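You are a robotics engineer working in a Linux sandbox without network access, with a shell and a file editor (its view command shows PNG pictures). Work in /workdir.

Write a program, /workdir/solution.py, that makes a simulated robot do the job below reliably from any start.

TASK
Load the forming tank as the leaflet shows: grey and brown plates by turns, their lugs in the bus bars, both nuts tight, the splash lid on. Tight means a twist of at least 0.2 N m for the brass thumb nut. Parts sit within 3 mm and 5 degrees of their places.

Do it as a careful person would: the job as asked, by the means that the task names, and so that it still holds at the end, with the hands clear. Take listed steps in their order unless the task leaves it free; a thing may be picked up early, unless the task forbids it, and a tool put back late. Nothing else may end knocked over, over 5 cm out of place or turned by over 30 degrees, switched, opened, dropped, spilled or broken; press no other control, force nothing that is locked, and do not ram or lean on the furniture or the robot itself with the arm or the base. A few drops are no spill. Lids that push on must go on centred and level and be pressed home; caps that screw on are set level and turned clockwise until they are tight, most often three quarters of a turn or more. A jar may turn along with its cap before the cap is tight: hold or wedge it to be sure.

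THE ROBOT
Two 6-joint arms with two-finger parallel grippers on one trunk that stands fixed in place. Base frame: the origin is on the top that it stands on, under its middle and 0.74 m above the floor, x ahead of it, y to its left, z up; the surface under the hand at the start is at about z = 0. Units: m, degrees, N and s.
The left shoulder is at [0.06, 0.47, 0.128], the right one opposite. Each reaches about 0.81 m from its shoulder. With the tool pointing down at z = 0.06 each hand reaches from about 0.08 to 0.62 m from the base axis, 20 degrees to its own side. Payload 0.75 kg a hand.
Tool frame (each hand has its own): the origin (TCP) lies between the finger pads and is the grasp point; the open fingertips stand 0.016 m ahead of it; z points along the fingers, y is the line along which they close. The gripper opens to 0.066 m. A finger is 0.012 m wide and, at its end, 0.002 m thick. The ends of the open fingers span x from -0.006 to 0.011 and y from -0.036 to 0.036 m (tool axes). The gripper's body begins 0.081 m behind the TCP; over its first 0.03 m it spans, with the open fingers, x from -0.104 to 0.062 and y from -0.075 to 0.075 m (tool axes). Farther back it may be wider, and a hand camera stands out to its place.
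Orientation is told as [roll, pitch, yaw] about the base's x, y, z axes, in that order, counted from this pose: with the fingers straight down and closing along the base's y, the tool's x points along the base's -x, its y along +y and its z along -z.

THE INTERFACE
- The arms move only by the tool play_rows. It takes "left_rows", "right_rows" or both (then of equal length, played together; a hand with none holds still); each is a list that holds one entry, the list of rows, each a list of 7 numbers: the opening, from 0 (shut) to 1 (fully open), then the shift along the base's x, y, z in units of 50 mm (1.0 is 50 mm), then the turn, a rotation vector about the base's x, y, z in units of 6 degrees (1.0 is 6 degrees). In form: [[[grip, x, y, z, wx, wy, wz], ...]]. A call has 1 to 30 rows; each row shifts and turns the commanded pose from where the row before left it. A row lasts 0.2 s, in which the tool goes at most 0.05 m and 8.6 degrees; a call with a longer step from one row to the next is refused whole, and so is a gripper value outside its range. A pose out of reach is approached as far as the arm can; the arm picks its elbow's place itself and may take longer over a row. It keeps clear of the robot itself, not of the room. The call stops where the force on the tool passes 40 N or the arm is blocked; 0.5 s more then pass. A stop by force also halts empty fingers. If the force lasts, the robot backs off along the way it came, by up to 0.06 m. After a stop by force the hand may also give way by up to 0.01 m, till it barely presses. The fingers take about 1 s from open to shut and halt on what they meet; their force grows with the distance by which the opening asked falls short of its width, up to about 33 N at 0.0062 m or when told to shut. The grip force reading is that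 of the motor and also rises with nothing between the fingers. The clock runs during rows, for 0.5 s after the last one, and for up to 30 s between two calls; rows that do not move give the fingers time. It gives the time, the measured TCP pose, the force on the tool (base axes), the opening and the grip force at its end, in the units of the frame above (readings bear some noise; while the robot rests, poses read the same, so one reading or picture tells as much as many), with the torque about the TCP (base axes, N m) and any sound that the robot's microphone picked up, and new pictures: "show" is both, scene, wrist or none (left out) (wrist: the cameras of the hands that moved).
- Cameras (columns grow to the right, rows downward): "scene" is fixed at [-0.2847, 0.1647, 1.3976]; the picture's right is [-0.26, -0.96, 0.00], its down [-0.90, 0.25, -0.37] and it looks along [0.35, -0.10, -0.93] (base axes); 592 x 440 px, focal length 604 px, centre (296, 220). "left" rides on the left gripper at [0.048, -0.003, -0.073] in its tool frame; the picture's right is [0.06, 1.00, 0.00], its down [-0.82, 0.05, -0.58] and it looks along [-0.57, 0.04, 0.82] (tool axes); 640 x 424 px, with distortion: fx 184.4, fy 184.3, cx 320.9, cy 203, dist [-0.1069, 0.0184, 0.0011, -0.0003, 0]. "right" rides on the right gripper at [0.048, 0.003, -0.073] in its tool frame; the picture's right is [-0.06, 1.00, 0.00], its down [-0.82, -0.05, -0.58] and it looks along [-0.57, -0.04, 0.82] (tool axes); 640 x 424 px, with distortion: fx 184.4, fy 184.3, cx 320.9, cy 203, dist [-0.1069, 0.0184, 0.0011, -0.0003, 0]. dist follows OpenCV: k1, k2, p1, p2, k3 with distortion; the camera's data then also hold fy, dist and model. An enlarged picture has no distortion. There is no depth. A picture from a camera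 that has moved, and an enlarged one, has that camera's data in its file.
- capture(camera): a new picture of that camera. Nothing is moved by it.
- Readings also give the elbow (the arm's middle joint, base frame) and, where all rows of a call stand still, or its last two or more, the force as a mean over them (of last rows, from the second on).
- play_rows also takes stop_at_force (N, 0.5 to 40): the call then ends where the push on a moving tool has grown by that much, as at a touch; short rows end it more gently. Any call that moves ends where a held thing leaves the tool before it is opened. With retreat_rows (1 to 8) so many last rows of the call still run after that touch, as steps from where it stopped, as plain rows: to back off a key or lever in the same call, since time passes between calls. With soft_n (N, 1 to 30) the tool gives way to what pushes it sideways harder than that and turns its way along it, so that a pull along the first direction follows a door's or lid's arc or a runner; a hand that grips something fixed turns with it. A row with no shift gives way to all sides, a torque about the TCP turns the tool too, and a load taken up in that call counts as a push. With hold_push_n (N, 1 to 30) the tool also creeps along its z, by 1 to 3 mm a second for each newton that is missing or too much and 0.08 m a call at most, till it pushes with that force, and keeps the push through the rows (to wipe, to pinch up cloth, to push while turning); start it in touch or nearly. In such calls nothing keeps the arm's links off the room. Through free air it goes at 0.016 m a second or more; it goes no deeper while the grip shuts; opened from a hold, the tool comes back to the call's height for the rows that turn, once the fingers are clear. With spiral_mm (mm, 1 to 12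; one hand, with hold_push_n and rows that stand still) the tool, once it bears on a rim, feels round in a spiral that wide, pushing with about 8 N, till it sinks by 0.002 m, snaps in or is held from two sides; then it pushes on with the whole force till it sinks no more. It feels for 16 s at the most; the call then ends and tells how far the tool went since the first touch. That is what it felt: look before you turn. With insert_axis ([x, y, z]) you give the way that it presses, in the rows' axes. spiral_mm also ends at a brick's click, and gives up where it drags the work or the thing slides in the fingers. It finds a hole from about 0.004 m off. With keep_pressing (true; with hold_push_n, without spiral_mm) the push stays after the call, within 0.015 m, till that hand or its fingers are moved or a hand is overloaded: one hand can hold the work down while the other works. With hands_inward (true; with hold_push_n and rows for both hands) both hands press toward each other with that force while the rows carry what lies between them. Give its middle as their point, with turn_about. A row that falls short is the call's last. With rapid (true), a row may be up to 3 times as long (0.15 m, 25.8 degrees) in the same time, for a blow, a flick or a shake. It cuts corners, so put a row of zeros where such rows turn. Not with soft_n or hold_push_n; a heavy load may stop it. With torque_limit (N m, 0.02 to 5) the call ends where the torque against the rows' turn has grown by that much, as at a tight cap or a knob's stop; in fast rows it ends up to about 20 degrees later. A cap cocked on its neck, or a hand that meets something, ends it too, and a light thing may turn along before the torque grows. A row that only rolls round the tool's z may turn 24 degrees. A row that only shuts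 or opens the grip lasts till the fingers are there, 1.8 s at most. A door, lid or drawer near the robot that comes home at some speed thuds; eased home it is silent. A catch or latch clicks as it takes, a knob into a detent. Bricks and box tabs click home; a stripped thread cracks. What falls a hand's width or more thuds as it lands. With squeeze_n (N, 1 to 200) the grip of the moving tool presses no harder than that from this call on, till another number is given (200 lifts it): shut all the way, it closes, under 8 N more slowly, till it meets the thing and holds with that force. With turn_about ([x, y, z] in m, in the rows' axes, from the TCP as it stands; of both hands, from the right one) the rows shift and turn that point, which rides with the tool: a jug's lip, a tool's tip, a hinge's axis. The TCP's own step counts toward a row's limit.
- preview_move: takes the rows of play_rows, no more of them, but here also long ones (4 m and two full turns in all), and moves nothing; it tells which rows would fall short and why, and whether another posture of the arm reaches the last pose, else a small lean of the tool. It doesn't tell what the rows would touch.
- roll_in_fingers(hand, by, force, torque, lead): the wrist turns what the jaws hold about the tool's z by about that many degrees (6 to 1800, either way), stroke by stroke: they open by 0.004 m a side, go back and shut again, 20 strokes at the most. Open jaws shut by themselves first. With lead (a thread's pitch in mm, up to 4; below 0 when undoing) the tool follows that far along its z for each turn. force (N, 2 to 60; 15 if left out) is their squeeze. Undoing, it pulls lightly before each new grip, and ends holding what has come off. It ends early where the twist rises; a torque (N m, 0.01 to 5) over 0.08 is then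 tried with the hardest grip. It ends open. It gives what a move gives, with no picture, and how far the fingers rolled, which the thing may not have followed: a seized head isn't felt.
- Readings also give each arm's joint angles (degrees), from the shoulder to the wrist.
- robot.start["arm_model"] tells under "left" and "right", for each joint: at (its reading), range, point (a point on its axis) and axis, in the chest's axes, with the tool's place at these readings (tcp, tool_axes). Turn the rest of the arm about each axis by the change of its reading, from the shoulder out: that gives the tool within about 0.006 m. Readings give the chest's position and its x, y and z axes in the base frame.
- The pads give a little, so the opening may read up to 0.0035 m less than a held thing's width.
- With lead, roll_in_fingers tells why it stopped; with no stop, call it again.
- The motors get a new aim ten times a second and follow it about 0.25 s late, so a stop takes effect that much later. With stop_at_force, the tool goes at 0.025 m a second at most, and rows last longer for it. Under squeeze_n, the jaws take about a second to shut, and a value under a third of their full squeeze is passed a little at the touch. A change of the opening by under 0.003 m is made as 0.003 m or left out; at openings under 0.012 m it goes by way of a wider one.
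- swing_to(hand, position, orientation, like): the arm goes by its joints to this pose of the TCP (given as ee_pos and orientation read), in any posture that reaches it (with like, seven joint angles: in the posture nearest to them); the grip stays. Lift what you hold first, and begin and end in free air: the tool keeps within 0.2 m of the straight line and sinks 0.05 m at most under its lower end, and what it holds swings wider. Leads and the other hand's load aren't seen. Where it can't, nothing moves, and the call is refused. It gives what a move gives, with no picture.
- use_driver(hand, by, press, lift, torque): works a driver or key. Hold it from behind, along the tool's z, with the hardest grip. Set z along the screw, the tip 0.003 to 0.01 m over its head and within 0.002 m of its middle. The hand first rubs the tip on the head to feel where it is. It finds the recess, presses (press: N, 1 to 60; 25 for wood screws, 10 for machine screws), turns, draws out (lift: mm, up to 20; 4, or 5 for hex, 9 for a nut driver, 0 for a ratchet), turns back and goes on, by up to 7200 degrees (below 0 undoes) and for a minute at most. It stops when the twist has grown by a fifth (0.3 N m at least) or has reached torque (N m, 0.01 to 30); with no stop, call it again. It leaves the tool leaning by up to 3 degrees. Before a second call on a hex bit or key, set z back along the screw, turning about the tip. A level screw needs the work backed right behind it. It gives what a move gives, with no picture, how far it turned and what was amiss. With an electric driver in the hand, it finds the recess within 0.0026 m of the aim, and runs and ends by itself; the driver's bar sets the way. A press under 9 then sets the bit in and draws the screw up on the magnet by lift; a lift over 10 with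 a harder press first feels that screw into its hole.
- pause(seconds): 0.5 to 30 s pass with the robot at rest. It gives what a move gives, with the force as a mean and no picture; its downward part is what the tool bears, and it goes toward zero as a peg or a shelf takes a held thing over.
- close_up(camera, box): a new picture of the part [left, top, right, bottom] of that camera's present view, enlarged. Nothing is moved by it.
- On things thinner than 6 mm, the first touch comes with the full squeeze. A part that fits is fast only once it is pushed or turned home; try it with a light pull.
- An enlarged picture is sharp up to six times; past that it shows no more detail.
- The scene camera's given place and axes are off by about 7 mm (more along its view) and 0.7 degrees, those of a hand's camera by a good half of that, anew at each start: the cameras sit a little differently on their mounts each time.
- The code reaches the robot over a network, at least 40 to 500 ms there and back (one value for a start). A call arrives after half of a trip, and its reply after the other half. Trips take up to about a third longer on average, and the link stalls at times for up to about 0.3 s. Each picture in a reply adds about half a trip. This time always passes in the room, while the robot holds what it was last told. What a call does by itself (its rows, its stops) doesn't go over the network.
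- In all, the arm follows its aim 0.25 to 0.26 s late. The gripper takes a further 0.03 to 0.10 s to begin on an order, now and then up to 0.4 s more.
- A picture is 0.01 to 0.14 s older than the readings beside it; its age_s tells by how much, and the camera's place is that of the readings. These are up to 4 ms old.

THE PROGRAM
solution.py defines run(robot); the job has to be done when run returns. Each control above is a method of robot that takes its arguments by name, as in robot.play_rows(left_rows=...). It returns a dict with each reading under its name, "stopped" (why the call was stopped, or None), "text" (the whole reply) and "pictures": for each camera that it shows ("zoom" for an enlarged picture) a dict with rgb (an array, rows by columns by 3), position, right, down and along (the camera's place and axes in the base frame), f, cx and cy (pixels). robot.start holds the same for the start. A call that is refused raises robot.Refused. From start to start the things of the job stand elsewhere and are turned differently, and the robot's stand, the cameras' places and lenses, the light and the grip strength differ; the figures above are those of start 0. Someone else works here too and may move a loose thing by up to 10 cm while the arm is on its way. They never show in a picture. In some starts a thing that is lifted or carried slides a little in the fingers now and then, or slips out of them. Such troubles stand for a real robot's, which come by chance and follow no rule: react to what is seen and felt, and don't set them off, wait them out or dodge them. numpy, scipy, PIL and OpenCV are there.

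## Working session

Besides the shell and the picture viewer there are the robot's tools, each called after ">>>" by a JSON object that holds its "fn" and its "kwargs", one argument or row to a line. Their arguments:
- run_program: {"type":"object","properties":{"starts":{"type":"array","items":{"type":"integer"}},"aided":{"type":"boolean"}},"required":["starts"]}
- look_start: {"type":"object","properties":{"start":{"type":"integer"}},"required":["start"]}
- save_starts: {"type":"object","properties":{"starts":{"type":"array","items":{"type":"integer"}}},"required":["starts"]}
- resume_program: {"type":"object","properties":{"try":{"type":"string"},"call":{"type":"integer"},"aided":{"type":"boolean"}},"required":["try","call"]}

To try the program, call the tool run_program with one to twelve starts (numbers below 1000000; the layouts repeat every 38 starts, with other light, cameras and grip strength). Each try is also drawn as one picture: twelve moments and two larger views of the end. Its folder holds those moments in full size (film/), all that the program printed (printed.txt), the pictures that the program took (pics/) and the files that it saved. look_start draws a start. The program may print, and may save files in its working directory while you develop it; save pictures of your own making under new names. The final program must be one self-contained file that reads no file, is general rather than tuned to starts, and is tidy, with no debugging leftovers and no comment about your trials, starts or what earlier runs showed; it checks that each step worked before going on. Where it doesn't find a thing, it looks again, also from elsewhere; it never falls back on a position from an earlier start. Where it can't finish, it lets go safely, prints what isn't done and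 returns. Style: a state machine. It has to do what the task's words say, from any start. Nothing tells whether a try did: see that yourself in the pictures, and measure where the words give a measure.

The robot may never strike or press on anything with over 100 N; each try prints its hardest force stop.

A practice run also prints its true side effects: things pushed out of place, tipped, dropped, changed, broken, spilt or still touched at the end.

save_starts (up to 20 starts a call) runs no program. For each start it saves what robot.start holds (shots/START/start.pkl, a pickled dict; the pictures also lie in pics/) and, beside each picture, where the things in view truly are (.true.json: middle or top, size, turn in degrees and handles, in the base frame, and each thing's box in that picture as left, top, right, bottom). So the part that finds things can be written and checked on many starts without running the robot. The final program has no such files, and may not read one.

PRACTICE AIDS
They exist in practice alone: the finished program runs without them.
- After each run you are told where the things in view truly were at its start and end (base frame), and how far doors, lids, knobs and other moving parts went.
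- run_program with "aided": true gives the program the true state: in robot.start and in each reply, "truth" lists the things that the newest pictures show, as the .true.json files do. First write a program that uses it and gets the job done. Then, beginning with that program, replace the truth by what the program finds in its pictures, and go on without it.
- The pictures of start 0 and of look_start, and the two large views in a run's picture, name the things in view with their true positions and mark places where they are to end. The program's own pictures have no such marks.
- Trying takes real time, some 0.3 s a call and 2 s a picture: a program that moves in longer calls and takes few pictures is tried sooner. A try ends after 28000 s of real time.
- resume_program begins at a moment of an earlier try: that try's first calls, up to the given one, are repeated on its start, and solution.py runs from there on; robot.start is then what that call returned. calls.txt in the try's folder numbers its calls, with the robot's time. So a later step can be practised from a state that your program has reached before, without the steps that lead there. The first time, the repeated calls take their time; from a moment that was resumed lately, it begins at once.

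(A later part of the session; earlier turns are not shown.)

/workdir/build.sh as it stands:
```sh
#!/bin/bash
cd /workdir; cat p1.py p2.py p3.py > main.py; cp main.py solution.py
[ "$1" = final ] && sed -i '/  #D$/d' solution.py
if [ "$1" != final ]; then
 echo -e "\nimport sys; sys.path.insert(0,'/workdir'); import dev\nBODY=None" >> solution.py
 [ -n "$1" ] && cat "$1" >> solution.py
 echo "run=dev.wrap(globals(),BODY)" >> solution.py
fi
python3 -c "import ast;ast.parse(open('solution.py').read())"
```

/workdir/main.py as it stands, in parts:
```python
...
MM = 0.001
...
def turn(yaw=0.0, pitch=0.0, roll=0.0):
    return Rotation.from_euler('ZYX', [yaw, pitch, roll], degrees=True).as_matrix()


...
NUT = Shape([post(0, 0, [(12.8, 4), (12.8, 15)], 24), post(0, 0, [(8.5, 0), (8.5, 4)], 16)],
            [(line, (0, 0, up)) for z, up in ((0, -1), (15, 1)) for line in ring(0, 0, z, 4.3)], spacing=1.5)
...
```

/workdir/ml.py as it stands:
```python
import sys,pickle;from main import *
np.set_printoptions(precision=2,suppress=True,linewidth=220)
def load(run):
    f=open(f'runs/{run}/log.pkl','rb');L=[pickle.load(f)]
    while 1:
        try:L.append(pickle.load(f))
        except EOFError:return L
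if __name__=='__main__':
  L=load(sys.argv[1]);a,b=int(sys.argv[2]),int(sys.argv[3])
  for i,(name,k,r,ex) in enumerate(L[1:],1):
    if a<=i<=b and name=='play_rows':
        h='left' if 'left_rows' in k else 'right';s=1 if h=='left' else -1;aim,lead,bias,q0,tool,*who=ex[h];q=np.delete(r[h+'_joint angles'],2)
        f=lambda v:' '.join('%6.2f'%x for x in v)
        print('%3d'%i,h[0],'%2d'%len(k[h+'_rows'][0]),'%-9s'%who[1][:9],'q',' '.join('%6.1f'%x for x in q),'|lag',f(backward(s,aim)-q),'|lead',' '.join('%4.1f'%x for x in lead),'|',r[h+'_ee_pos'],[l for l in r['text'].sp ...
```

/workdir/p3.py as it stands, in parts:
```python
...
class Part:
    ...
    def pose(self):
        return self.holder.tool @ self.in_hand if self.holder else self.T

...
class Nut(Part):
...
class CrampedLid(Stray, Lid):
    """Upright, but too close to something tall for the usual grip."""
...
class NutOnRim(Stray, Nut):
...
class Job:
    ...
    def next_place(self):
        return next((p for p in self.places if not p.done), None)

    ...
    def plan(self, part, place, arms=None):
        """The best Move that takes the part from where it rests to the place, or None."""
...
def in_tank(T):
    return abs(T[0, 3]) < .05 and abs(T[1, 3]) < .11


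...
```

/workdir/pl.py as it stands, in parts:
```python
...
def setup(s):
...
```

```bash
cd /workdir; cat > mc2.py <<'E'
import sys,time;from pl import *
main.print=lambda *a:None
for s in (0,2):
    job=setup(s);pi=13
    for p in job.places[:pi]:
        q=next(q for q in job.parts[::-1] if q.colour==p.colour and (q.T is None or not in_tank(q.T)));p.done=True;q.T=p.T;q.loose=False
    part=job.parts[2]
    for x in (-76,-84,-92,-100,-108):
        row=[]
        for y in (-130,-90,-45,0,45,90,130):
            part.T=pose((x*MM,y*MM,0),turn(90));m=job.plan(part,job.places[pi])
            if m: row.append('%3.0f'%m.cost)
            else:
                c=job.parts[2]=CrampedLid('green',part.T);m=job.plan(c,job.places[pi]);job.parts[2]=part;row.append('c%2.0f'%m.cost if m else ' --')
        print(s,x,*row)
E
python3 mc2.py; python3 mv.py 027 023 030 2>&1 | grep splash
```

```text
0 -76   4 c32 c22 c22 c22 c32   2
0 -84   4  32  27  26  26  26   2
0 -92   4   8  15  14  14   8   2
0 -100   4   6  15  14  14   6   2
0 -108   4   6  14  14  14   6   2
2 -76   2 c32 c22 c22 c22 c32   2
2 -84   2  32  26  26  27  31   2
2 -92   2   8  14  14  15   8   2
2 -100   2   6  14  14  14   6   2
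2 -108   2   6  14  14  14   6   2
023_start47 splash calls 517 535 t 842.6 865.2 along -63 across -18 dyaw -1.0 fetch hand z 87
023_start47 splash calls 535 539 t 865.2 873.1 along -23 across -7 dyaw 0.0 search hand z 219
023_start48 splash calls 328 335 t 594.1 609.1 along -12 across -50 dyaw -25.0 search hand z 217
```

```bash
cd /workdir; cat > b13.py <<'E'
CK='/workdir/runs/030_start40/ck/0298_choose.pkl'
def BODY(job):
    job.dropped=set()
    for p in job.places[9:11]: p.done=True
    def drive(st,until):
        job.troubles=[]
        while st and not until(st) and len(job.troubles)<5:
            try: st=st()
            except Trouble as e: print('Trouble',e);job.troubles.append(job.next_place());st=job.recover
        return st
    def upright(idx): return lambda s:s==job.approach and not isinstance(job.move.part,Stray)
    for idx,roll in ((2,0),(2,95),(2,85),(3,80),(3,75)):
        job.places[11].done=job.places[12].done=idx==2
        if idx==3 and len(job.parts)>13: job.parts.pop(4)
        old=job.parts[idx];c=CrampedLid('green',old.T)
        if idx==3:
            c=NutOnRim('brass',old.T);c.shape=NUT;c.pinch=np.array([0,0,.0095]);c.turns=Nut.turns
        c.roll=c.righting=roll
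        if roll: c.leans=(-30,-15)
        job.parts[idx]=c
        st=drive(job.choose,lambda s:s==job.recover)
        print('Done',roll,[(t['name'],t['centre'],t['yaw']) for t in job.robot.capture(camera='scene')['truth'] if c.noun in t['name']])
        st=drive(job.recover,upright(idx))
        print('Done righting',len(job.troubles),[(t['name'],t['centre'],t['yaw']) for t in job.robot.capture(camera='scene')['truth'] if c.noun in t['name']])
        if st!=job.approach: return
E
./build.sh b13.py
```

```text
(no output)
```

>>> {"fn": "resume_program", "kwargs": {
  "try": "030_start40",
  "call": 298,
  "aided": true
}}

```text
start 40: the program ran to its end; ended at 739 s after 169 calls; force stops 1, the hardest at 52 N; side effects: none; picture: runs/036_start40/film.png
truly, at the start (base frame, m): small negative plate middle [0.255, 0.306, 0.058], turned -90.0 degrees; small negative plate middle [0.255, 0.275, 0.058], turned 90.0 degrees; small negative plate middle [0.255, 0.238, 0.058], turned -90.0 degrees; small negative plate middle [0.255, 0.204, 0.058], turned 90.0 degrees; small negative plate middle [0.255, 0.173, 0.058], turned -90.0 degrees; small positive plate middle [0.255, -0.221, 0.058], turned -90.0 degrees; small positive plate middle [0.255, -0.252, 0.058], turned 90.0 degrees; small positive plate middle [0.255, -0.289, 0.058], turned -90.0 degrees; small positive plate middle [0.255, -0.323, 0.058], turned 90.0 degrees; red bus bar middle [0.152, -0.306, 0.008], turned -105.0 degrees; blue bus bar middle [0.082, 0.225, 0.008], turned 32.0 degrees; splash lid middle [0.135, 0.041, 0.02], turned -88.0 degrees; brass thumb nut middle [0.354, -0.4, 0.008], turned 47.0 degrees; brass thumb nut middle [0.291, -0.388, 0.008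], turned 4.0 degrees; tank leaflet middle [0.474, -0.081, 0.133], turned -86.0 degrees
truly, at the end (base frame, m): small negative plate middle [0.26, -0.02, 0.06], turned -90.0 degrees; small negative plate middle [0.261, 0.044, 0.06], turned -90.0 degrees; small negative plate middle [0.26, -0.052, 0.06], turned -90.0 degrees; small negative plate middle [0.26, 0.011, 0.06], turned -90.0 degrees; small negative plate middle [0.26, -0.084, 0.06], turned -90.0 degrees; small positive plate middle [0.261, -0.036, 0.06], turned 90.0 degrees; small positive plate middle [0.261, -0.004, 0.06], turned 90.0 degrees; small positive plate middle [0.26, -0.068, 0.06], turned 90.0 degrees; small positive plate middle [0.26, 0.028, 0.06], turned 90.0 degrees; red bus bar middle [0.152, -0.306, 0.008], turned -105.0 degrees; blue bus bar middle [0.082, 0.225, 0.008], turned 32.0 degrees; splash lid middle [0.268, 0.257, 0.054], turned -90.0 degrees; brass thumb nut middle [0.245, -0.269, 0.042], turned 61.0 degrees; brass thumb nut middle [0.246, -0.244, 0.042], turned -105.0 degrees; tank leaflet middle [0.474, -0.081, 0.133], turned -86.0 degrees
[20 480s] Done 0 [('splash lid', [0.255, 0.19, 0.054], -180.0)]
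[28 486s] Done righting 0 [('splash lid', [0.255, 0.19, 0.054], -180.0)]
[28 486s] Trouble no grip leads to the splash lid
[29 486s] Done 95 [('splash lid', [0.255, 0.19, 0.054], -180.0)]
[35 492s] Done righting 0 [('splash lid', [0.255, 0.19, 0.054], -180.0)]
[52 524s] Done 85 [('splash lid', [0.264, 0.258, 0.045], 90.0)]
[81 572s] Done righting 1 [('splash lid', [0.268, 0.257, 0.054], -90.0)]
[99 604s] Done 80 [('brass thumb nut', [0.245, -0.266, 0.046], -88.0), ('brass thumb nut', [0.291, -0.388, 0.008], 4.0)]
[107 613s] Done righting 0 [('brass thumb nut', [0.245, -0.266, 0.046], -88.0), ('brass thumb nut', [0.291, -0.388, 0.008], 4.0)]
  STOPPED 121 play_rows stopped in row 5 (right hand): the force on the tool passed its limit at 52 N (the readings are from after the stop); the commanded pose is now the me
[124 648s] Done 75 [('brass thumb nut', [0.245, -0.267, 0.046], -85.0), ('brass thumb nut', [0.239, -0.245, 0.045], -115.0)]
[137 679s] Trouble the brass nut was missed by the fingers
[169 733s] Done righting 2 [('brass thumb nut', [0.245, -0.269, 0.042], 61.0), ('brass thumb nut', [0.246, -0.244, 0.042], -105.0)]
real 414 s, in calls 367 s, cpu 48 s, calls 169, cal [259.15 -19.    -0.2   -0.01  -0.35   0.3   -0.2   -0.04   1.19  -1.4   -0.45   0.44   2.78   0.3    4.3 ]
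```

```bash
cd /workdir; R=runs/036_start40; cat $R/log.txt | sed 's/np.float64//g' | grep -v "confirm\|detour\|Done" | cut -c1-120 | awk -F'[[ ]' '$2>=35'; ls $R/pics/*.png | sed 's/.*\///' | tr '\n' ' '
```

```text
[35 492s] MOVE left green lid -> splash lid 28.3 [  0. -30.  -0.] 0 60
[42 508s] grip 0.0388 [-0.3  1.  -0.   0.1  0.   0. ] [ 0.1 -1.   3.6]
[45 511s] lifted 0.86 [ 0.1 -0.2  0.1 -1.   0.  -0.1]
[49 521s] set down [ 0.3  0.3 -0.7 -0.1 -0.4  0.2] [ 1.5 -0.1  2.3] [ 29.1  29.2  99.   23.8 100.6  21.3]
[58 532s]   lies Lid 0
[58 532s]   lies LidOnSide [  1.31   4.   278.    34.   -91.  ]
[58 532s] MOVE left green lid -> splash lid 28.7 [  0. -30.  -0.] 0 60
[65 546s] grip 0.0388 [-0.   0.2  0.5  0.   0.2  0.2] [ 3.7 -1.5  5.2]
[68 549s] lifted 0.92 [ 0.1  0.7 -0.3 -2.1 -0.   0.1]
[72 561s] set down [-0.7 -0.3  0.1 -0.  -0.4  0.2] [1.5 0.  2.9] [ 29.   30.9  97.   25.  104.9  21.8]
[80 572s]   lies Lid [  1.27   7.   277.    34.    90.  ]
[80 572s]   lies LidOnSide 0
[80 572s] MOVE left green lid -> splash lid 2.0 [-90. -10.  -0.] 180 32
[81 572s] MOVE right brass nut -> nut on the blue bar 29.3 [-180.  -30.   -0.] 270 44
[89 586s] grip 0.0247 [-0.8  0.3  1.3 -0.  -0.1  0.1] [-0.1 -0.4  3.3]
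[92 590s] lifted 0.9 [-0.2 -0.6 -0.5 -0.2 -0.  -0. ]
[96 602s] set down [ 0.1 -0.2 -0.9  0.2 -0.1 -0.1] [0.2 0.4 4.2] [ 85.7  -3.3 150.7 -72.8  54.1 -45.2]
[106 613s]   lies Nut [   1.33   30.   -368.      0.    168.  ]
[106 613s]   lies NutOnRim [   1.32  -17.   -247.     34.     93.  ]
[106 613s]   lies FlippedNut 0
[106 613s] MOVE right brass nut -> nut on the blue bar 8.9 [ 60. -15.   0.] 150 44
[107 613s] MOVE right brass nut -> nut on the blue bar 27.7 [-90.  30.   0.] 0 44
[115 634s] grip 0.0232 [ 0.1  0.1 -0.8  0.1  0.1  0. ] [ 3.6 -0.7  5. ]
[118 638s] lifted 0.94 [ 0.1 -1.3  0.8  0.2  0.   0. ]
[121 645s] set down [ 1.9  1.7 23.2  1.5  1.   1.9] [0.2 0.7 3. ] [ 64.3  23.3  97.5 -21.1  98.2 150.6]
[130 658s]   lies Nut 0
[130 658s]   lies NutOnRim [   1.25  -15.   -247.     34.     95.  ]
[130 658s]   lies FlippedNut 0
[130 658s] MOVE right brass nut -> nut on the blue bar 33.1 [-0. 30. -0.] 0 44
[137 679s] grip 0.0304 [ 1.   3.4  5.3  0.7 -0.9  0.2] [-0.6 -0.4 12.6]
[137 679s] Trouble the brass nut was missed by the fingers
[143 688s]   lies Nut 0
[143 688s]   lies NutOnRim 0
[143 688s]   lies FlippedNut 0
[145 688s]   lies Nut [   1.32  -21.   -227.     34.    175.  ]
[145 688s]   lies NutOnRim [   1.36  -17.   -253.     34.     99.  ]
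[145 688s]   lies FlippedNut 0
[145 688s] MOVE right brass nut -> nut on the blue bar 35.4 [-180.  -15.    0.] 0 44
[152 706s] grip 0.0232 [ 2.9  0.6  5.6  0.5 -0.5 -0. ] [ 0.4 -1.2 12.8]
[155 708s] lifted 0.93 [-0.1 -1.5  6.  -0.7  0.  -0.1]
[160 722s] set down [ 1.5 -2.6  4.9  1.5 -0.8 -1.2] [-7.2 -9.  20.6] [ 93.7   3.2 151.5 -76.3  64.4 -30.9]
[168 733s]   lies Nut [   1.29  -16.   -250.     34.     92.  ]
[168 733s]   lies NutOnRim 0
[168 733s]   lies FlippedNut 0
[168 733s] MOVE right brass nut -> nut on the blue bar 9.2 [ 60. -15.   0.] 60 44
335_zoom.png 339_left.png 341_left.png 349_zoom.png 352_left.png 356_scene.png 361_left.png 362_zoom.png 363_zoom.png 364_scene.png 365_scene.png 368_left.png 369_zoom.png 370_zoom.png 371_scene.png 373_left.png 375_left.png 381_zoom.png 383_left.png 389_scene.png 394_left.png 395_zoom.png 397_left.png 399_left.png 405_zoom.png 409_left.png 417_left.png 418_zoom.png 419_scene.png 422_right.png 424_right.png 430_zoom.png 433_right.png 438_scene.png 443_right.png 444_zoom.png 445_zoom.png 446_scene.png 448_right.png 450_right.png 457_zoom.png 459_right.png 463_scene.png 468_right.png 469_zoom.png 471_right.png 473_right.png 483_right.png 484_right.png 485_zoom.png 487_right.png 489_right.png 495_zoom.png 499_right.png 508_right.png 509_zoom.png 510_scene.png 
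```

```bash
cd /workdir; ls; cat build.sh; wc -l p1.py p2.py p3.py; cat p3.py
```

```text
__pycache__
arm.pkl
b1.py
b10.py
b11.py
b12.py
b13.py
b2.py
b3.py
b4.py
b5.py
b6.py
b7.py
b8.py
b9.py
ba1.py
base.py
bias.py
build.sh
c1.py
c2.py
c3.py
c4.py
c5.py
cal2.py
calib.py
cloud.py
col.py
dev.py
e1.py
e2.py
e3.py
ed.py
ev1.py
ev2.py
f1.py
f2.py
f3.py
f4.py
ft.py
k1.py
k2.py
k3.py
kin.py
lg.py
main.py
mc.py
mc2.py
mkspot.py
ml.py
models.py
mont.py
mounts.pkl
mv.py
o40.py
o40b.py
old
ow.py
p1.py
p1_c5.py
p1_c6.py
p2.py
p2_c4.py
p2_c5.py
p2_c6.py
p2_c7.py
p2_c8.py
p3.py
p3_c4.py
p3_c5.py
p3_c6.py
p3_c7.py
p3_c8.py
pics
pl.py
pr.py
pv.py
pv2.py
rg.py
rp
rpl.py
rpm.sh
runs
shots
sl.py
sl2.py
solution.py
spot.pkl
st.py
start0
survey.py
t1.py
t2.py
tconf.py
tl.py
tspot.py
v
v1.py
views.pkl
vis.py
wev.py
ws
ws1.log
ws2.log
wset.py
wst.py
#!/bin/bash
cd /workdir; cat p1.py p2.py p3.py > main.py; cp main.py solution.py
[ "$1" = final ] && sed -i '/  #D$/d' solution.py
if [ "$1" != final ]; then
 echo -e "\nimport sys; sys.path.insert(0,'/workdir'); import dev\nBODY=None" >> solution.py
 [ -n "$1" ] && cat "$1" >> solution.py
 echo "run=dev.wrap(globals(),BODY)" >> solution.py
fi
python3 -c "import ast;ast.parse(open('solution.py').read())"
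  354 p1.py
  345 p2.py
  976 p3.py
 1675 total


# ---------------------------------------------------------------- the parts and their places

THREAD_PITCH, STROKE, TIGHT = 1.25 * MM, 280, .35
FOOT_RADIUS, SIGHT, STEEP_LEAN = .125, .35, 60
PATIENCE = 8
TRIAL_SHIFTS = np.array([(0, 0), (0, 0), (0, 1.5), (0, -1.5), (1.2, 0), (-1.2, 0), (0, 3), (0, -3)]) * MM
LOOKOUTS = (-.16, .22, -90), (0, .42, -90), (-.1, .05, -90), (.1, .35, -20), (0, .29, -90), (.1, .48, 0), (-.1, .3, 0)


class Trouble(Exception):
    """A step did not work."""


class Place:
    """Where a part goes: its pose there, and the heights at which it has to pass a narrow opening."""

    def __init__(self, name, colour, T, mouths):
        self.name, self.colour, self.T, self.mouths = name, colour, T, mouths
        self.done = False


def leaflet_places():
    """In the leaflet's order. Slots count from the left; grey lugs go to the blue side, brown ones to the red."""
    places = [Place(f'{colour} plate in slot {slot}', colour, pose((0, (5 - slot) * SLOT_PITCH, TANK_FLOOR), turn(yaw)),
                    [TANK_RIM])
              for colour, yaw, slots in (('grey', 0, (9, 7, 5, 3, 1)), ('brown', 180, (2, 4, 6, 8))) for slot in slots]
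    sides = ('blue', 1), ('red', -1)
    places += [Place(f'{colour} bar', colour, pose((s * POST_X, 0, PEDESTAL_TOP), turn(90)), [STUD_TOP])
               for colour, s in sides]
    places += [Place(f'nut on the {colour} bar', 'brass', pose((s * POST_X, s * POST_Y, BAR_TOP)), [STUD_TOP])
               for colour, s in sides]
    return places + [Place('splash lid', 'green', pose((0, 0, LID_SEAT), turn(90)), [NUT_TOP, BLOCK_TOP])]


class Part:
    """A part has the pose T while it rests (None if that is not known), and in_hand while an arm holds it.

    Each kind gives, in mm: its thickness where it is pinched, the fingers' opening to take it and to let it
    go, how closely it has to be lined up along the tank's x and y, and its play in the fingers.
    """
    turns, hover, rest, stripe, head_start = (0, 180), 5 * MM, 0, 0, 0

    def __init__(self, colour, T=None):
        self.colour, self.name, self.T = colour, f'{colour} {self.noun}', T
        self.holder = self.in_hand = self.last = None
        self.loose, self.seated = True, False

    def pose(self):
        return self.holder.tool @ self.in_hand if self.holder else self.T

    def bounds(self, margin):
        points = self.shape.edges[:, 0]
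        return box(*np.c_[points.min(0) - margin, points.max(0) + margin].ravel())

    def face(self):
        """Points spread over the plain, coloured side that shows best."""
        return np.linspace(*[(x * self.length, self.stripe, self.top) for x in (-.47, .47)], 40) * MM

    def cover(self, views, T):
        """How much of that side would have the part's colour in the views, were it at pose T."""
        tints = np.vstack([view.colours(apply(T, self.face())) for view in views])
        return has_colour(tints, self.colour).sum() / max(len(tints), 10)

    def facing(self, T):
        """Of the part's poses that look alike, the one that is turned most nearly as pose T is."""
        period = 360 / len(self.turns)
        return self.T @ pose(R=turn(period * round(angles(self.T[:3, :3].T @ T[:3, :3])[0] / period)))

    def goal(self, place, yaw):
        return place.T

    def carrying_height(self):
        return ABOVE_ALL

    def fills(self, arm, excess=2.5):
        """Whether an arm's fingers stand as far apart as this part would hold them."""
        return max(.7, self.thickness - 4.5) < arm.width / MM < self.thickness + excess


class Plate(Part):
    noun, shape = 'plate', PLATE_BODY
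    thickness, taking, leaving, within, askew = 3, 14, 8, (1, 1.6), 1.2
    play, turns = (2, 1, 2.5, 1.2, 2.5, 1), (0,)

    def face(self):
        return np.mgrid[-32:33:8, 0:1, 8:73:4].reshape(3, -1).T * MM

    def carrying_height(self):
        return LUG_TOP + 10 * MM if in_tank(self.T) else ABOVE_ALL

    def grips(self, arm):
        """(cost, the hand's yaw and tilt, the pinch's offset from the goal in mm) for each way to hold it."""
        clear_of_lug = (0, 5, 10) if self.colour == 'grey' else (0, 8, 16)
        return [(.3 * tilt + .1 * ahead + (height - 68), 0, tilt, (ahead + 3, 0, height))
                for tilt in (0, 10, 20, 28, 36) for ahead in clear_of_lug for height in (68, 73)]


class Bar(Part):
    noun, shape = 'bar', BAR
    thickness, taking, leaving, within, askew = 16, 40, 28, (.8, .8), .6
    play, length, width, top = (3, 1, 2.5, .3, 2, .7), 206, 16, 16

    def grips(self, arm):
        return [(.2 * tilt + .3 * aside, -90 * arm.side, tilt, (0, arm.side * aside, 8 + tilt / 12))
                for tilt in (0, 10, 20, 28) for aside in (0, 20, 40)]


class Nut(Part):
    noun, shape = 'nut', NUT
    thickness, taking, leaving, within, askew = 25, 44, 36, (.8, .8), 1.5
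    play, length, width, top = (2, 1, 2, .5, 1.5, .1), 26, 26, 13
    turns = range(0, 360, 30)
    rest = 7.5 * MM

    def face(self):
        return post(0, 0, [(9, 15)], 24) * MM

    def goal(self, place, yaw):
        return place.T @ pose(R=turn(yaw))

    def grips(self, arm):
        return [(.5 * tilt + .05 * abs(swing), swing - 60 * arm.side, tilt, (0, 0, 9.5 + tilt / 14))
                for tilt in (0, 15, 25, 33, 40) for swing in (0, -30, 30)]


class Lid(Part):
    noun, shape = 'lid', LID
    thickness, taking, leaving, within, askew = 12, 32, 20, (1, .8), 1
    play, length, width, top = (3, 1, 2.5, .7, 2, .7), 162, 33, 4
    hover = 8 * MM

    def grips(self, arm):
        return [(.2 * tilt + .5 * (height - 26), -90 * arm.side, tilt, (0, 0, height))
                for tilt in (0, 10, 20, 28) for height in (26, 31, 35)]


class Stray(Part):
    """A part that cannot go to its place as it lies, and is first set upright on an empty rack.

    It has fallen over by `roll` about its x. A hand with one of the `yaws`, `tilts` and `leans` (about that x)
    takes it at `pinch`, a point of the upright part in mm, and turns it back by `righting` at least; it
    drops the rest of the way.
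    """
    turns, yaws, tilts = (0,), (90, -90), (0,)

    def __init__(self, colour, T=None):
        super().__init__(colour, T)
        lie = pose(R=turn(0, 0, -self.roll))
        _, y, z = apply(lie, self.shape.edges[:, 0]).T
        lie = shifted(lie, y=-(y.min() + y.max()) / 2, z=-z.min())
        self.shape, self.pinch = self.shape.at(lie), apply(lie, np.array(self.pinch) * MM)

    def grasps(self):
        """(cost, the tool's pose on the part) for each way to hold it; the first of the leans is the best."""
        return [(20 + .2 * abs(tilt) + 5 * self.leans.index(lean),
                 pose(self.pinch, turn(0, 0, lean)) @ hand_pose((0, 0, 0), yaw, -tilt) @ pose(-PINCH - (3.5 * MM, 0, 0)))
                for lean, yaw, tilt in product(self.leans, self.yaws, self.tilts)]

    def way_upright(self, spot, grasp):
        """Its poses from the clear air down to a spot, as it is turned back."""
        way, lean = [], np.degrees(np.arctan2(grasp[1, 2], -grasp[2, 2]))
        angle = np.clip(STEEP_LEAN - lean, self.righting, self.roll)
        for share, height in (0, 120), (.4, 80), (.8, 50), (1, 25), (1, 0):
            T = spot @ pose(R=turn(0, 0, share * angle)) @ pose(-self.pinch * (0, 1, 1))
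            way.append(shifted(T, z=spot[2, 3] + height * MM - apply(T, self.shape.edges[:, 0])[:, 2].min()))
        return way


class BarOnSide(Stray, Bar):
    roll, righting, pinch, leans = 90, 65, (0, -2.5, 8), (0,)
    yaws, tilts, leaving, stripe = (0, 180), (0, 15, 28, -15), 24, 5.5

    def cover(self, views, T):
        return super().cover(views, T) - super().cover(views, T @ pose((0, -9 * MM, 0)))


class LidOnSide(Stray, Lid):
    roll, righting, pinch, leans = 106.7, 73, (0, 0, 23), (-30, -15, 0)
    thickness, taking, leaving, stripe, top = 38.8, 60, 52, -11.5, 30
    play = 1, 3, 2.5, 4, .7, .7


class CrampedLid(Stray, Lid):
    """Upright, but too close to something tall for the usual grip."""
    roll, righting, pinch, leans = 0, 0, (0, 0, 30), (0, 15, -15, 30, -30)
    thickness, taking, leaving, play = LidOnSide.thickness, 60, 52, LidOnSide.play


class NutOnRim(Stray, Nut):
    roll, righting, pinch, leans = 90, 60, (0, 0, 9.5), (-30, -15, 0, 12)
    play, face = (1, 2, 2, 4, .5, .5), Part.face


class FlippedNut(Stray, Nut):
    """It shows all the edges of an upright nut and those of its boss too, hence the head start in a comparison."""
    roll, righting, pinch, leans = 180, 90, (0, 0, 7), (-30,)
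    play, turns, head_start = NutOnRim.play, Nut.turns, .12


WAYS_TO_LIE = {'bar': (Bar, BarOnSide), 'lid': (Lid, LidOnSide), 'nut': (Nut, NutOnRim, FlippedNut)}


class Move:
    """An arm takes a part to its goal at a place. grasp is the tool's pose on the part, once that is turned by spin."""

    def __init__(self, cost, arm, part, place, goal, grasp, spin):
        self.cost, self.arm, self.part, self.place = cost, arm, part, place
        self.goal, self.grasp, self.spin = goal, grasp, spin
        self.opening, self.pick, self.trials, self.retries = part.taking, None, 0, 0


# ---------------------------------------------------------------- the job

class Job:
    def __init__(self, robot):
        self.robot = robot
        self.calibration = Calibration()
        self.arms = [Arm(robot, name, self.calibration) for name in ('left', 'right')]
        self.parts = [Bar('blue'), Bar('red'), Lid('green'), Nut('brass'), Nut('brass')]
        self.parts += [Plate(colour, T) for colour in RACKS for T in rack_slots(colour)]
        self.uncounted = list(RACKS)
        self.places = leaflet_places()
        self.leaflet = self.move = None
        self.failed_picks, self.troubles, self.dropped = [], [], set()

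    # ------------------------------------------------------------ seeing

    def other(self, arm):
        return self.arms[arm is self.arms[0]]

    def scenery(self, without=None, loose=True):
        resting = [p for p in self.parts
                   if p.T is not None and not p.holder and p is not without and (loose or not p.loose)]
        return sum((p.shape.at(p.T) for p in resting), FIXTURES)

    def body(self):
        return ROBOT.at(inv(self.calibration.station()))

    def hands(self):
        return sum((hand_shape(arm.width).at(arm.tool).grown(1 * MM) for arm in self.arms), Shape())

    def look(self, arm, points=None, without=None):
        """Take a picture, and correct the hand's pose by the fixtures in it."""
        view = arm.view(points)
        view.hands = self.hands()
        unsure = [p for p in self.parts if p.holder or p.loose and p.T is not None]
        view.screen = sum((p.shape.at(p.pose()).grown((1.5 if p.holder else 4) * MM) for p in unsure), view.hands)
        pivot, scenery = pose(arm.tool[:3, 3]), self.scenery(without, loose=False)
        doubt = self.calibration.doubt(arm.side, arm.q) + (1, 1, 1.5, .3, .3, .3)
        fit = Fit([view], scenery, pivot, doubt, inv(pivot))
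        if fit.score < .5 and fit.count > 200:
            afresh = Fit([view], scenery, pivot, (8, 8, 8, 2, 2, 2), inv(pivot), search=8000)
            if afresh.score > max(.5, fit.score + .07) and afresh.count > 200:
                print('The hand is found afresh', arm.name, round(fit.score, 2), round(afresh.score, 2), (afresh.x / UNIT).round(1))  #D
                self.calibration.forget(arm.side)
                fit = afresh
        if fit.score > .4:
            arm.found_at(inv(fit.T) @ arm.tool, fit.spread)
            view.T = arm.tool @ arm.mount
        return view

    def measure(self, part, views, sigma, about=(0, 0, 0), T=None):
        for view in views:
            view.screen = self.scenery(part) + view.hands
        T = part.pose() if T is None else T
        return Fit(views, part.shape, T @ pose(about), sigma, inv(pose(about)))

    def spot(self, colour, view, whole=True):
        """Note where the view shows loose parts of a colour nearby (whole ones only, or halves too), and return them."""
        parts = [p for p in self.parts if p.colour == colour and p.loose and not p.holder]
        view.screen, fits = FIXTURES + view.hands + self.body(), []
        for part in parts[:1]:
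            for T, length, width, bare in Plan(view, part.top * MM).blobs(colour):
                missing = part.length - length / MM
                sized = -25 < missing < (15 if whole else .55 * part.length) and width / MM < part.width + 25
                if sized and bare > .4 and np.linalg.norm(gap(T, view.T)[:2]) < SIGHT:
                    ends = np.linspace(-missing / 2, missing / 2, max(1, int(missing / 12) + 1)) * (missing > 12)
                    fits.append(max((Fit([view], part.shape, T @ pose((x * MM, 0, 0)), (6, 4, 3, .7, .7, 2.5))
                                     for x in ends), key=lambda f: f.score + part.cover([view], f.T)))
        seen = []
        for fit in sorted((f for f in fits if f.score > .5), key=lambda f: -f.score)[:len(parts)]:
            part = min((p for p in parts if p not in seen),
                       key=lambda p: .04 if p.T is None else np.linalg.norm(gap(p.T, fit.T)[:2]))
            part.T = fit.T
            seen.append(part)
        return seen

    def spot_fallen(self, part, arm, view):
        """Look closely at each patch of a dropped part's colour, and note whether and how the part lies there."""
        kinds, found = [kind(part.colour) for kind in WAYS_TO_LIE[part.noun]], []
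        others = [p.T for p in self.parts if p.colour == part.colour and p.T is not None]
        for floor in 0, RACK_RIM:
            for T, length, _, bare in Plan(view, floor + 12 * MM).blobs(part.colour):
                T, away = at_height(T, floor), [np.linalg.norm(gap(T, other)[:2]) for other in (view.T, *others)]
< truncated lines 418-771 >
...views, f.T), 2), (f.T[:3, 3] / MM).round(), angles(f.T[:3, :3]).round())  #D
        if not fits:
            raise Trouble(f'the {plate.name} is not found')
        merits = [f.score + plate.cover(views, f.T) / 2 + abs(self.lug_evidence(plate, views, f.T)) / 5 for f in fits]
        plate.T, plate.loose = fits[np.argmax(merits)].T, False
        self.orient(plate, views)
        plate.seated = any(p.colour == plate.colour and is_home(plate.T, p.T) for p in self.places)
        return self.choose

    def choose(self):
        """Decide what to do next, and with which arm and grip."""
        place = self.next_place()
        if place is None:
            return self.finish
        if self.uncounted:
            return self.count_plates
        if any(isinstance(p, Plate) and p.T is None for p in self.parts):
            return self.find_plate
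        there = self.occupant(place)
        if there and there.seated:
            place.done = not isinstance(there, Nut)
            return self.choose if place.done else self.tighten
        taken = [self.occupant(p) for p in self.places if p.done]
        parts = [p for p in self.parts if p.colour == place.colour and p not in taken and p.T is not None]
        if not parts:
            return self.search
        parts = [there] if there else parts
        moves = [m for m in (self.plan(p, place) for p in parts) if m]
        moves = moves or [m for m in (self.plan_relay(p, place) for p in parts[:2]) if m]
        if not moves and type(parts[0]) is Lid:
            self.parts[self.parts.index(parts[0])] = CrampedLid(place.colour, parts[0].T)
            return self.choose
        if not moves:
            self.forget(parts[self.setbacks() % len(parts)])
            raise Trouble(f'no grip leads to the {place.name}')
        self.move = m = min(moves, key=lambda m: m.cost)
        print('MOVE', m.arm.name, m.part.name, '->', m.place.name, round(m.cost, 1), angles((m.goal @ m.grasp)[:3, :3] @ DOWN).round(), m.spin, m.opening)  #D
        return self.approach

    def search(self):
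        """Look over the table from one lookout after another for the part that is due, and last at its place."""
        place = self.next_place()
        part = next(p for p in self.parts if p.colour == place.colour and p.T is None)
        lookouts = self.lookouts(part)
        for whole in True, False:
            for arm, T in lookouts[:4] if whole else lookouts:
                self.stand_by(self.other(arm))
                self.stand_by(arm, T)
                view, dropped = self.look(arm), part.colour in self.dropped
                if dropped and self.spot_fallen(part, arm, view) or self.spot(part.colour, view, whole):
                    return self.choose
        for arm in self.arms:
            self.stand_by(arm)
        part.T = shifted(place.T, z=part.rest)
        fit = self.measure(part, self.survey(part), (2, 2, 8, 2, 3, 2))
        if fit.score < .65:
            self.lose(part, 'is not found')
        part.T, part.loose, part.seated = fit.T, False, is_home(fit.T, part.T)
        return self.choose

    def approach(self):
        """Bring the hand over the part, and look at it once more on the way down."""
        arm, part, grasp = self.move.arm, self.move.part, self.move.grasp
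        self.stand_by(self.other(arm))
        expected = part.T @ pose(R=turn(self.move.spin))
        arm.opening = max(self.move.opening, 40 * part.loose) * MM
        self.travel(arm, raised(expected, 100 if part.loose else 48) @ grasp)
        if part.loose:
            self.confirm(part, arm)
            self.drive(arm, raised(part.facing(expected), 48) @ grasp)
            self.confirm(part, arm)
        else:
            view = self.look(arm, apply(part.T, part.bounds(0) + box(-10, 10, -70, 70, 0, 0) * MM))
            fit = self.measure(part, [view], (.7, 1, .5, 1.5, .5, .7))
            if fit.score > .5:
                part.T = fit.T
        part.T = part.facing(expected)
        return self.take

    def take(self):
        arm, part, grasp = self.move.arm, self.move.part, self.move.grasp
        pinch = apply(grasp, PINCH)
        level = pose(apply(part.T, pinch), turn(angles(part.T[:3, :3])[0])) @ pose(-pinch)
        taken = part.T if part.T[2, 2] < .996 else level
        pick = self.move.pick = taken @ grasp
        arm.opening = self.move.opening * MM
        self.failed_picks.append((arm, pick))
        arm.settle(raised(taken, 22) @ grasp, (2, 2, 6), PINCH, 2)
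        if not (arm.go(raised(taken, 2) @ grasp, step=.012) and arm.tool[2, 3] < pick[2, 3] + 9 * MM):
            self.lose(part, 'does not let the fingers get down to it')
        arm.settle(pick, (1.5, 1.5, 1.8), PINCH, 1.5, push=8)
        arm.grip(0, squeeze_n=200)
        print('grip', arm.width, (gap(arm.tool, pick) / UNIT).round(1), arm.force)  #D
        part.in_hand, part.holder, part.seated = pinched(inv(arm.tool) @ part.T, grasp), arm, False
        if not part.fills(arm):
            self.lose(part, 'was missed by the fingers')
        self.failed_picks.pop()
        self.draw_out(part)
        return self.lift

    def lift(self):
        """Draw the part straight up, and see how it sits in the fingers."""
        arm, part = self.move.arm, self.move.part
        free = at_height(part.pose(), part.carrying_height() if in_tank(part.T) else 50 * MM)
        if part.pose()[2, 3] < free[2, 3] and not arm.go(free @ inv(part.in_hand), step=.015, touching=True):
            self.feel(part)
            raise Trouble(f'the {part.name} does not come up')
        self.rise(arm, part.carrying_height())
        score = self.watch(part, apply(part.pose(), part.bounds(30 * MM)), [arm] * part.loose)
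        slide = gap(inv(part.in_hand), self.move.grasp) / UNIT
        print('lifted', round(score, 2), slide.round(1))  #D
        if part.loose and (score < .42 or abs(slide[3:]).max() > 20):
            self.move.retries += 1
            raise Trouble(f'the {part.name} sits badly in the fingers')
        return self.set_upright if isinstance(part, Stray) else self.carry

    def set_upright(self):
        """Turn a stray part back on its way down to a rack, and draw the fingers from under it."""
        arm, part = self.move.arm, self.move.part
        *way, goal = [T @ inv(part.in_hand) for T in part.way_upright(self.move.goal, self.move.grasp)]
        self.travel(arm, *way)
        self.feel(part)
        self.look(arm)
        arm.settle(way[-1], (2, 2, 3), PINCH, 2)
        arm.go(goal, step=.007, touching=True)
        print('set down', (gap(arm.tool, goal) / UNIT).round(1), arm.force, arm.q)  #D
        arm.grip(part.leaving * MM)
        self.forget(part)
        arm.go(arm.tool @ pose((0, 0, -35 * MM)), step=.01, touching=True)
        self.troubles.append(self.next_place())
        return self.recover

    def carry(self):
        arm, part, place = self.move.arm, self.move.part, self.move.place
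        way = [T @ inv(part.in_hand) for T in self.way_in(part, place, self.move.goal, arm)]
        self.travel(arm, *way, height=part.carrying_height())
        return self.insert

    def insert(self):
        part, goal = self.move.part, self.move.goal
        if isinstance(part, (Bar, Lid)):
            watcher = self.other(self.move.arm)
            self.stand_by(watcher, hand_pose((goal[0, 3] + .03, watcher.side * .22, .24)))
        for mouth in self.move.place.mouths:
            self.enter(self.move, mouth)
        if isinstance(part, Plate):
            self.lower(part, goal, goal[2, 3] + self.headroom(part, goal, inv(part.in_hand), part.leaving) - 1 * MM)
        self.feel(part)
        return self.release

    def release(self):
        arm, part = self.move.arm, self.move.part
        arm.grip(part.leaving * MM)
        part.holder, part.T, part.loose = None, shifted(self.move.goal, z=part.rest), False
        arm.go(shifted(arm.tool, z=40 * MM), step=.015, touching=True)
        arm.opening = FULL_OPENING
        self.travel(arm, shifted(arm.tool, z=10 * MM))
        return self.check

    def check(self):
        part = self.move.part
        views = self.survey(part)
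        fit = self.measure(part, views, (1, 1, 4, 1, 2, 1))
        print('CHECK', np.round(fit.scores, 2), (gap(fit.T, part.T) / UNIT).round(1))  #D
        if isinstance(part, Plate): print('lug', round(self.lug_evidence(part, views, part.T), 2), round(part.cover(views, fit.T), 2))  #D
        if fit.score < .4 or isinstance(part, Plate) and self.lug_evidence(part, views, part.T) < -.3:
            self.lose(part, 'is not seen at its place')
        part.seated = is_home(fit.T, part.T)
        if not part.seated:
            part.T = fit.T
            raise Trouble(f'the {part.name} has not gone home')
        return self.choose

    def tighten(self):
        """Run the nut down its stud in strokes of the wrist, then twist it tight with the full grip."""
        place = self.next_place()
        nut, arm = self.occupant(place), self.arms[bool(place.T[1, 3] < 0)]
        self.stand_by(self.other(arm))
        yaw = STROKE / 2 - arm.side * arm.joints(hand_pose(place.T[:3, 3]))[0]

        def grasp():
            return hand_pose((*place.T[:2, 3], max(nut.T[2, 3], BAR_TOP) + 22 * MM), yaw)

        def pinch(force):
            if not arm.settle(grasp(), (1.2, 1.2, 2), PINCH, 1.5) and abs(gap(arm.tool, grasp())[:3]).max() > 4 * MM:
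                raise Trouble('the fingers do not get round the nut')
            arm.grip(0, squeeze_n=force)
            if not nut.fills(arm):
                raise Trouble('the fingers miss the nut')

        def height():
            fit = self.measure(nut, self.survey(nut), (.5, .5, 3, 1, 1, .1))
            print('nut', np.round(fit.scores, 2), (gap(fit.T, place.T) / UNIT).round(1))  #D
            if fit.score < .35:
                raise Trouble('the nut is not seen on its stud')
            nut.T = at_height(place.T, fit.T[2, 3])
            return nut.T[2, 3] - place.T[2, 3]

        arm.opening = nut.leaving * MM
        self.travel(arm, shifted(grasp(), z=20 * MM))
        height()
        for stroke in range(16):
            pinch(10)
            free = arm.roll(STROKE, torque_limit=.1)
            print('stroke', free, arm.width, arm.torque, arm.q[5])  #D
            arm.grip(nut.leaving * MM, squeeze_n=200)
            arm.go(at_height(arm.tool, grasp()[2, 3] + 5 * MM))
            arm.roll(-STROKE / 2 + arm.side * arm.q[5])
            nut.T = shifted(nut.T, z=-free * THREAD_PITCH * STROKE / 360)
            if (not free or stroke % 3 == 2) and height() < 1.5 * MM and not free:
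                break
        else:
            raise Trouble('the nut does not run down')
        pinch(200)
        for _ in range(25):
            arm.roll(3)
            print('twist', arm.width, arm.torque, arm.q[5])  #D
            place.done = abs(arm.torque) >= TIGHT
            if place.done:
                break
        arm.grip(nut.leaving * MM)
        arm.go(shifted(arm.tool, z=30 * MM), step=.015, touching=True)
        if not place.done:
            raise Trouble('the nut does not get tight')
        return self.choose

    def recover(self):
        """After a trouble, try again with a part that is still held; otherwise get the hands clear and plan anew."""
        move, tired = self.move, self.setbacks() >= PATIENCE
        if move and move.part.holder:
            self.feel(move.part)
            move.retries += 1
            return self.put_back if tired or move.part.loose and move.retries > 1 else self.lift
        if not self.leaflet:
            return None if tired else self.find_tank
        for arm in self.arms[::move.arm.side if move else 1]:
            if move and arm.opening < move.part.leaving * MM:
                arm.grip(move.part.leaving * MM)
            self.stand_by(arm)
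        return None if tired else self.choose

    def put_back(self):
        """Set the held part down as it was taken."""
        arm, part = self.move.arm, self.move.part
        lift = (self.move.place.mouths[0] if in_tank(part.T) else RACK_RIM) + 5 * MM - part.T[2, 3]
        self.travel(arm, shifted(self.move.pick, z=lift))
        arm.settle(shifted(self.move.pick, z=lift), (.8, .8, 3), part.in_hand[:3, 3])
        arm.go(self.move.pick, step=.007, touching=True)
        arm.grip(self.move.opening * MM)
        if part.loose:
            self.forget(part)
        part.holder = None
        return self.recover

    def finish(self):
        for arm in self.arms:
            self.stand_by(arm)

    # ------------------------------------------------------------ troubles

    def forget(self, part):
        """Give up where a part is, so that it will be looked for."""
        if part.holder:
            self.dropped.add(part.colour)
        part.last = part.pose()
        part.holder, part.T, part.loose, part.seated = None, None, True, False

    def lose(self, part, why):
        self.forget(part)
        raise Trouble(f'the {part.name} {why}')

    def feel(self, part):
        if not part.fills(part.holder, excess=20):
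            self.lose(part, 'has slipped from the fingers')

    def setbacks(self):
        return self.troubles.count(self.next_place())

    def run(self, state=None):
        state = state or self.find_tank
        while state:
            try:
                state = state()
            except (Trouble, self.robot.Refused) as trouble:
                print('Trouble:', trouble)
                self.troubles.append(self.next_place())
                state = self.recover if self.setbacks() < PATIENCE + 3 else None
        left = [place.name for place in self.places if not place.done]
        print('Not done: ' + ', '.join(left) if left else 'The tank is loaded.')


def is_home(T, goal):
    miss = abs(gap(T, goal) / UNIT)
    return miss[:3].max() < 2.8 and miss[3:].max() < 2.5


def rack_slots(colour):
    rack, slots = RACKS[colour]
    return [rack @ pose((0, (k - (slots - 1) / 2) * RACK_PITCH, RACK_FLOOR)) for k in range(slots)]


def rack_edges():
    """Spots on the racks' tops, clear of the slots, each with its -y toward an edge close by."""
    for rack, slots in RACKS.values():
        half = (slots - 2) * 17
        for x, y, yaw in (0, -half, 0), (10, half - 34, 90), (0, half, 180), (-10, half - 34, -90):
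            yield rack @ pose((x * MM, y * MM, RACK_RIM), turn(yaw))


def on_rack(T):
    return any(abs(gap(T, rack)[0]) < .045 and abs(gap(T, rack)[1]) < slots * RACK_PITCH / 2
               for rack, slots in RACKS.values())


def in_tank(T):
    return abs(T[0, 3]) < .05 and abs(T[1, 3]) < .11


def pinched(in_hand, grasp):
    """A part's pose in the hand once the fingers have drawn it flat into their middle."""
    flatten = np.degrees(np.cross((in_hand @ grasp)[:3, 1], (0, 1, 0)))
    T = pose(PINCH) @ twist(np.r_[0, 0, 0, flatten]) @ pose(-PINCH) @ in_hand
    return shifted(T, y=-(T @ grasp)[1, 3])


def run(robot):
    Job(robot).run()
```

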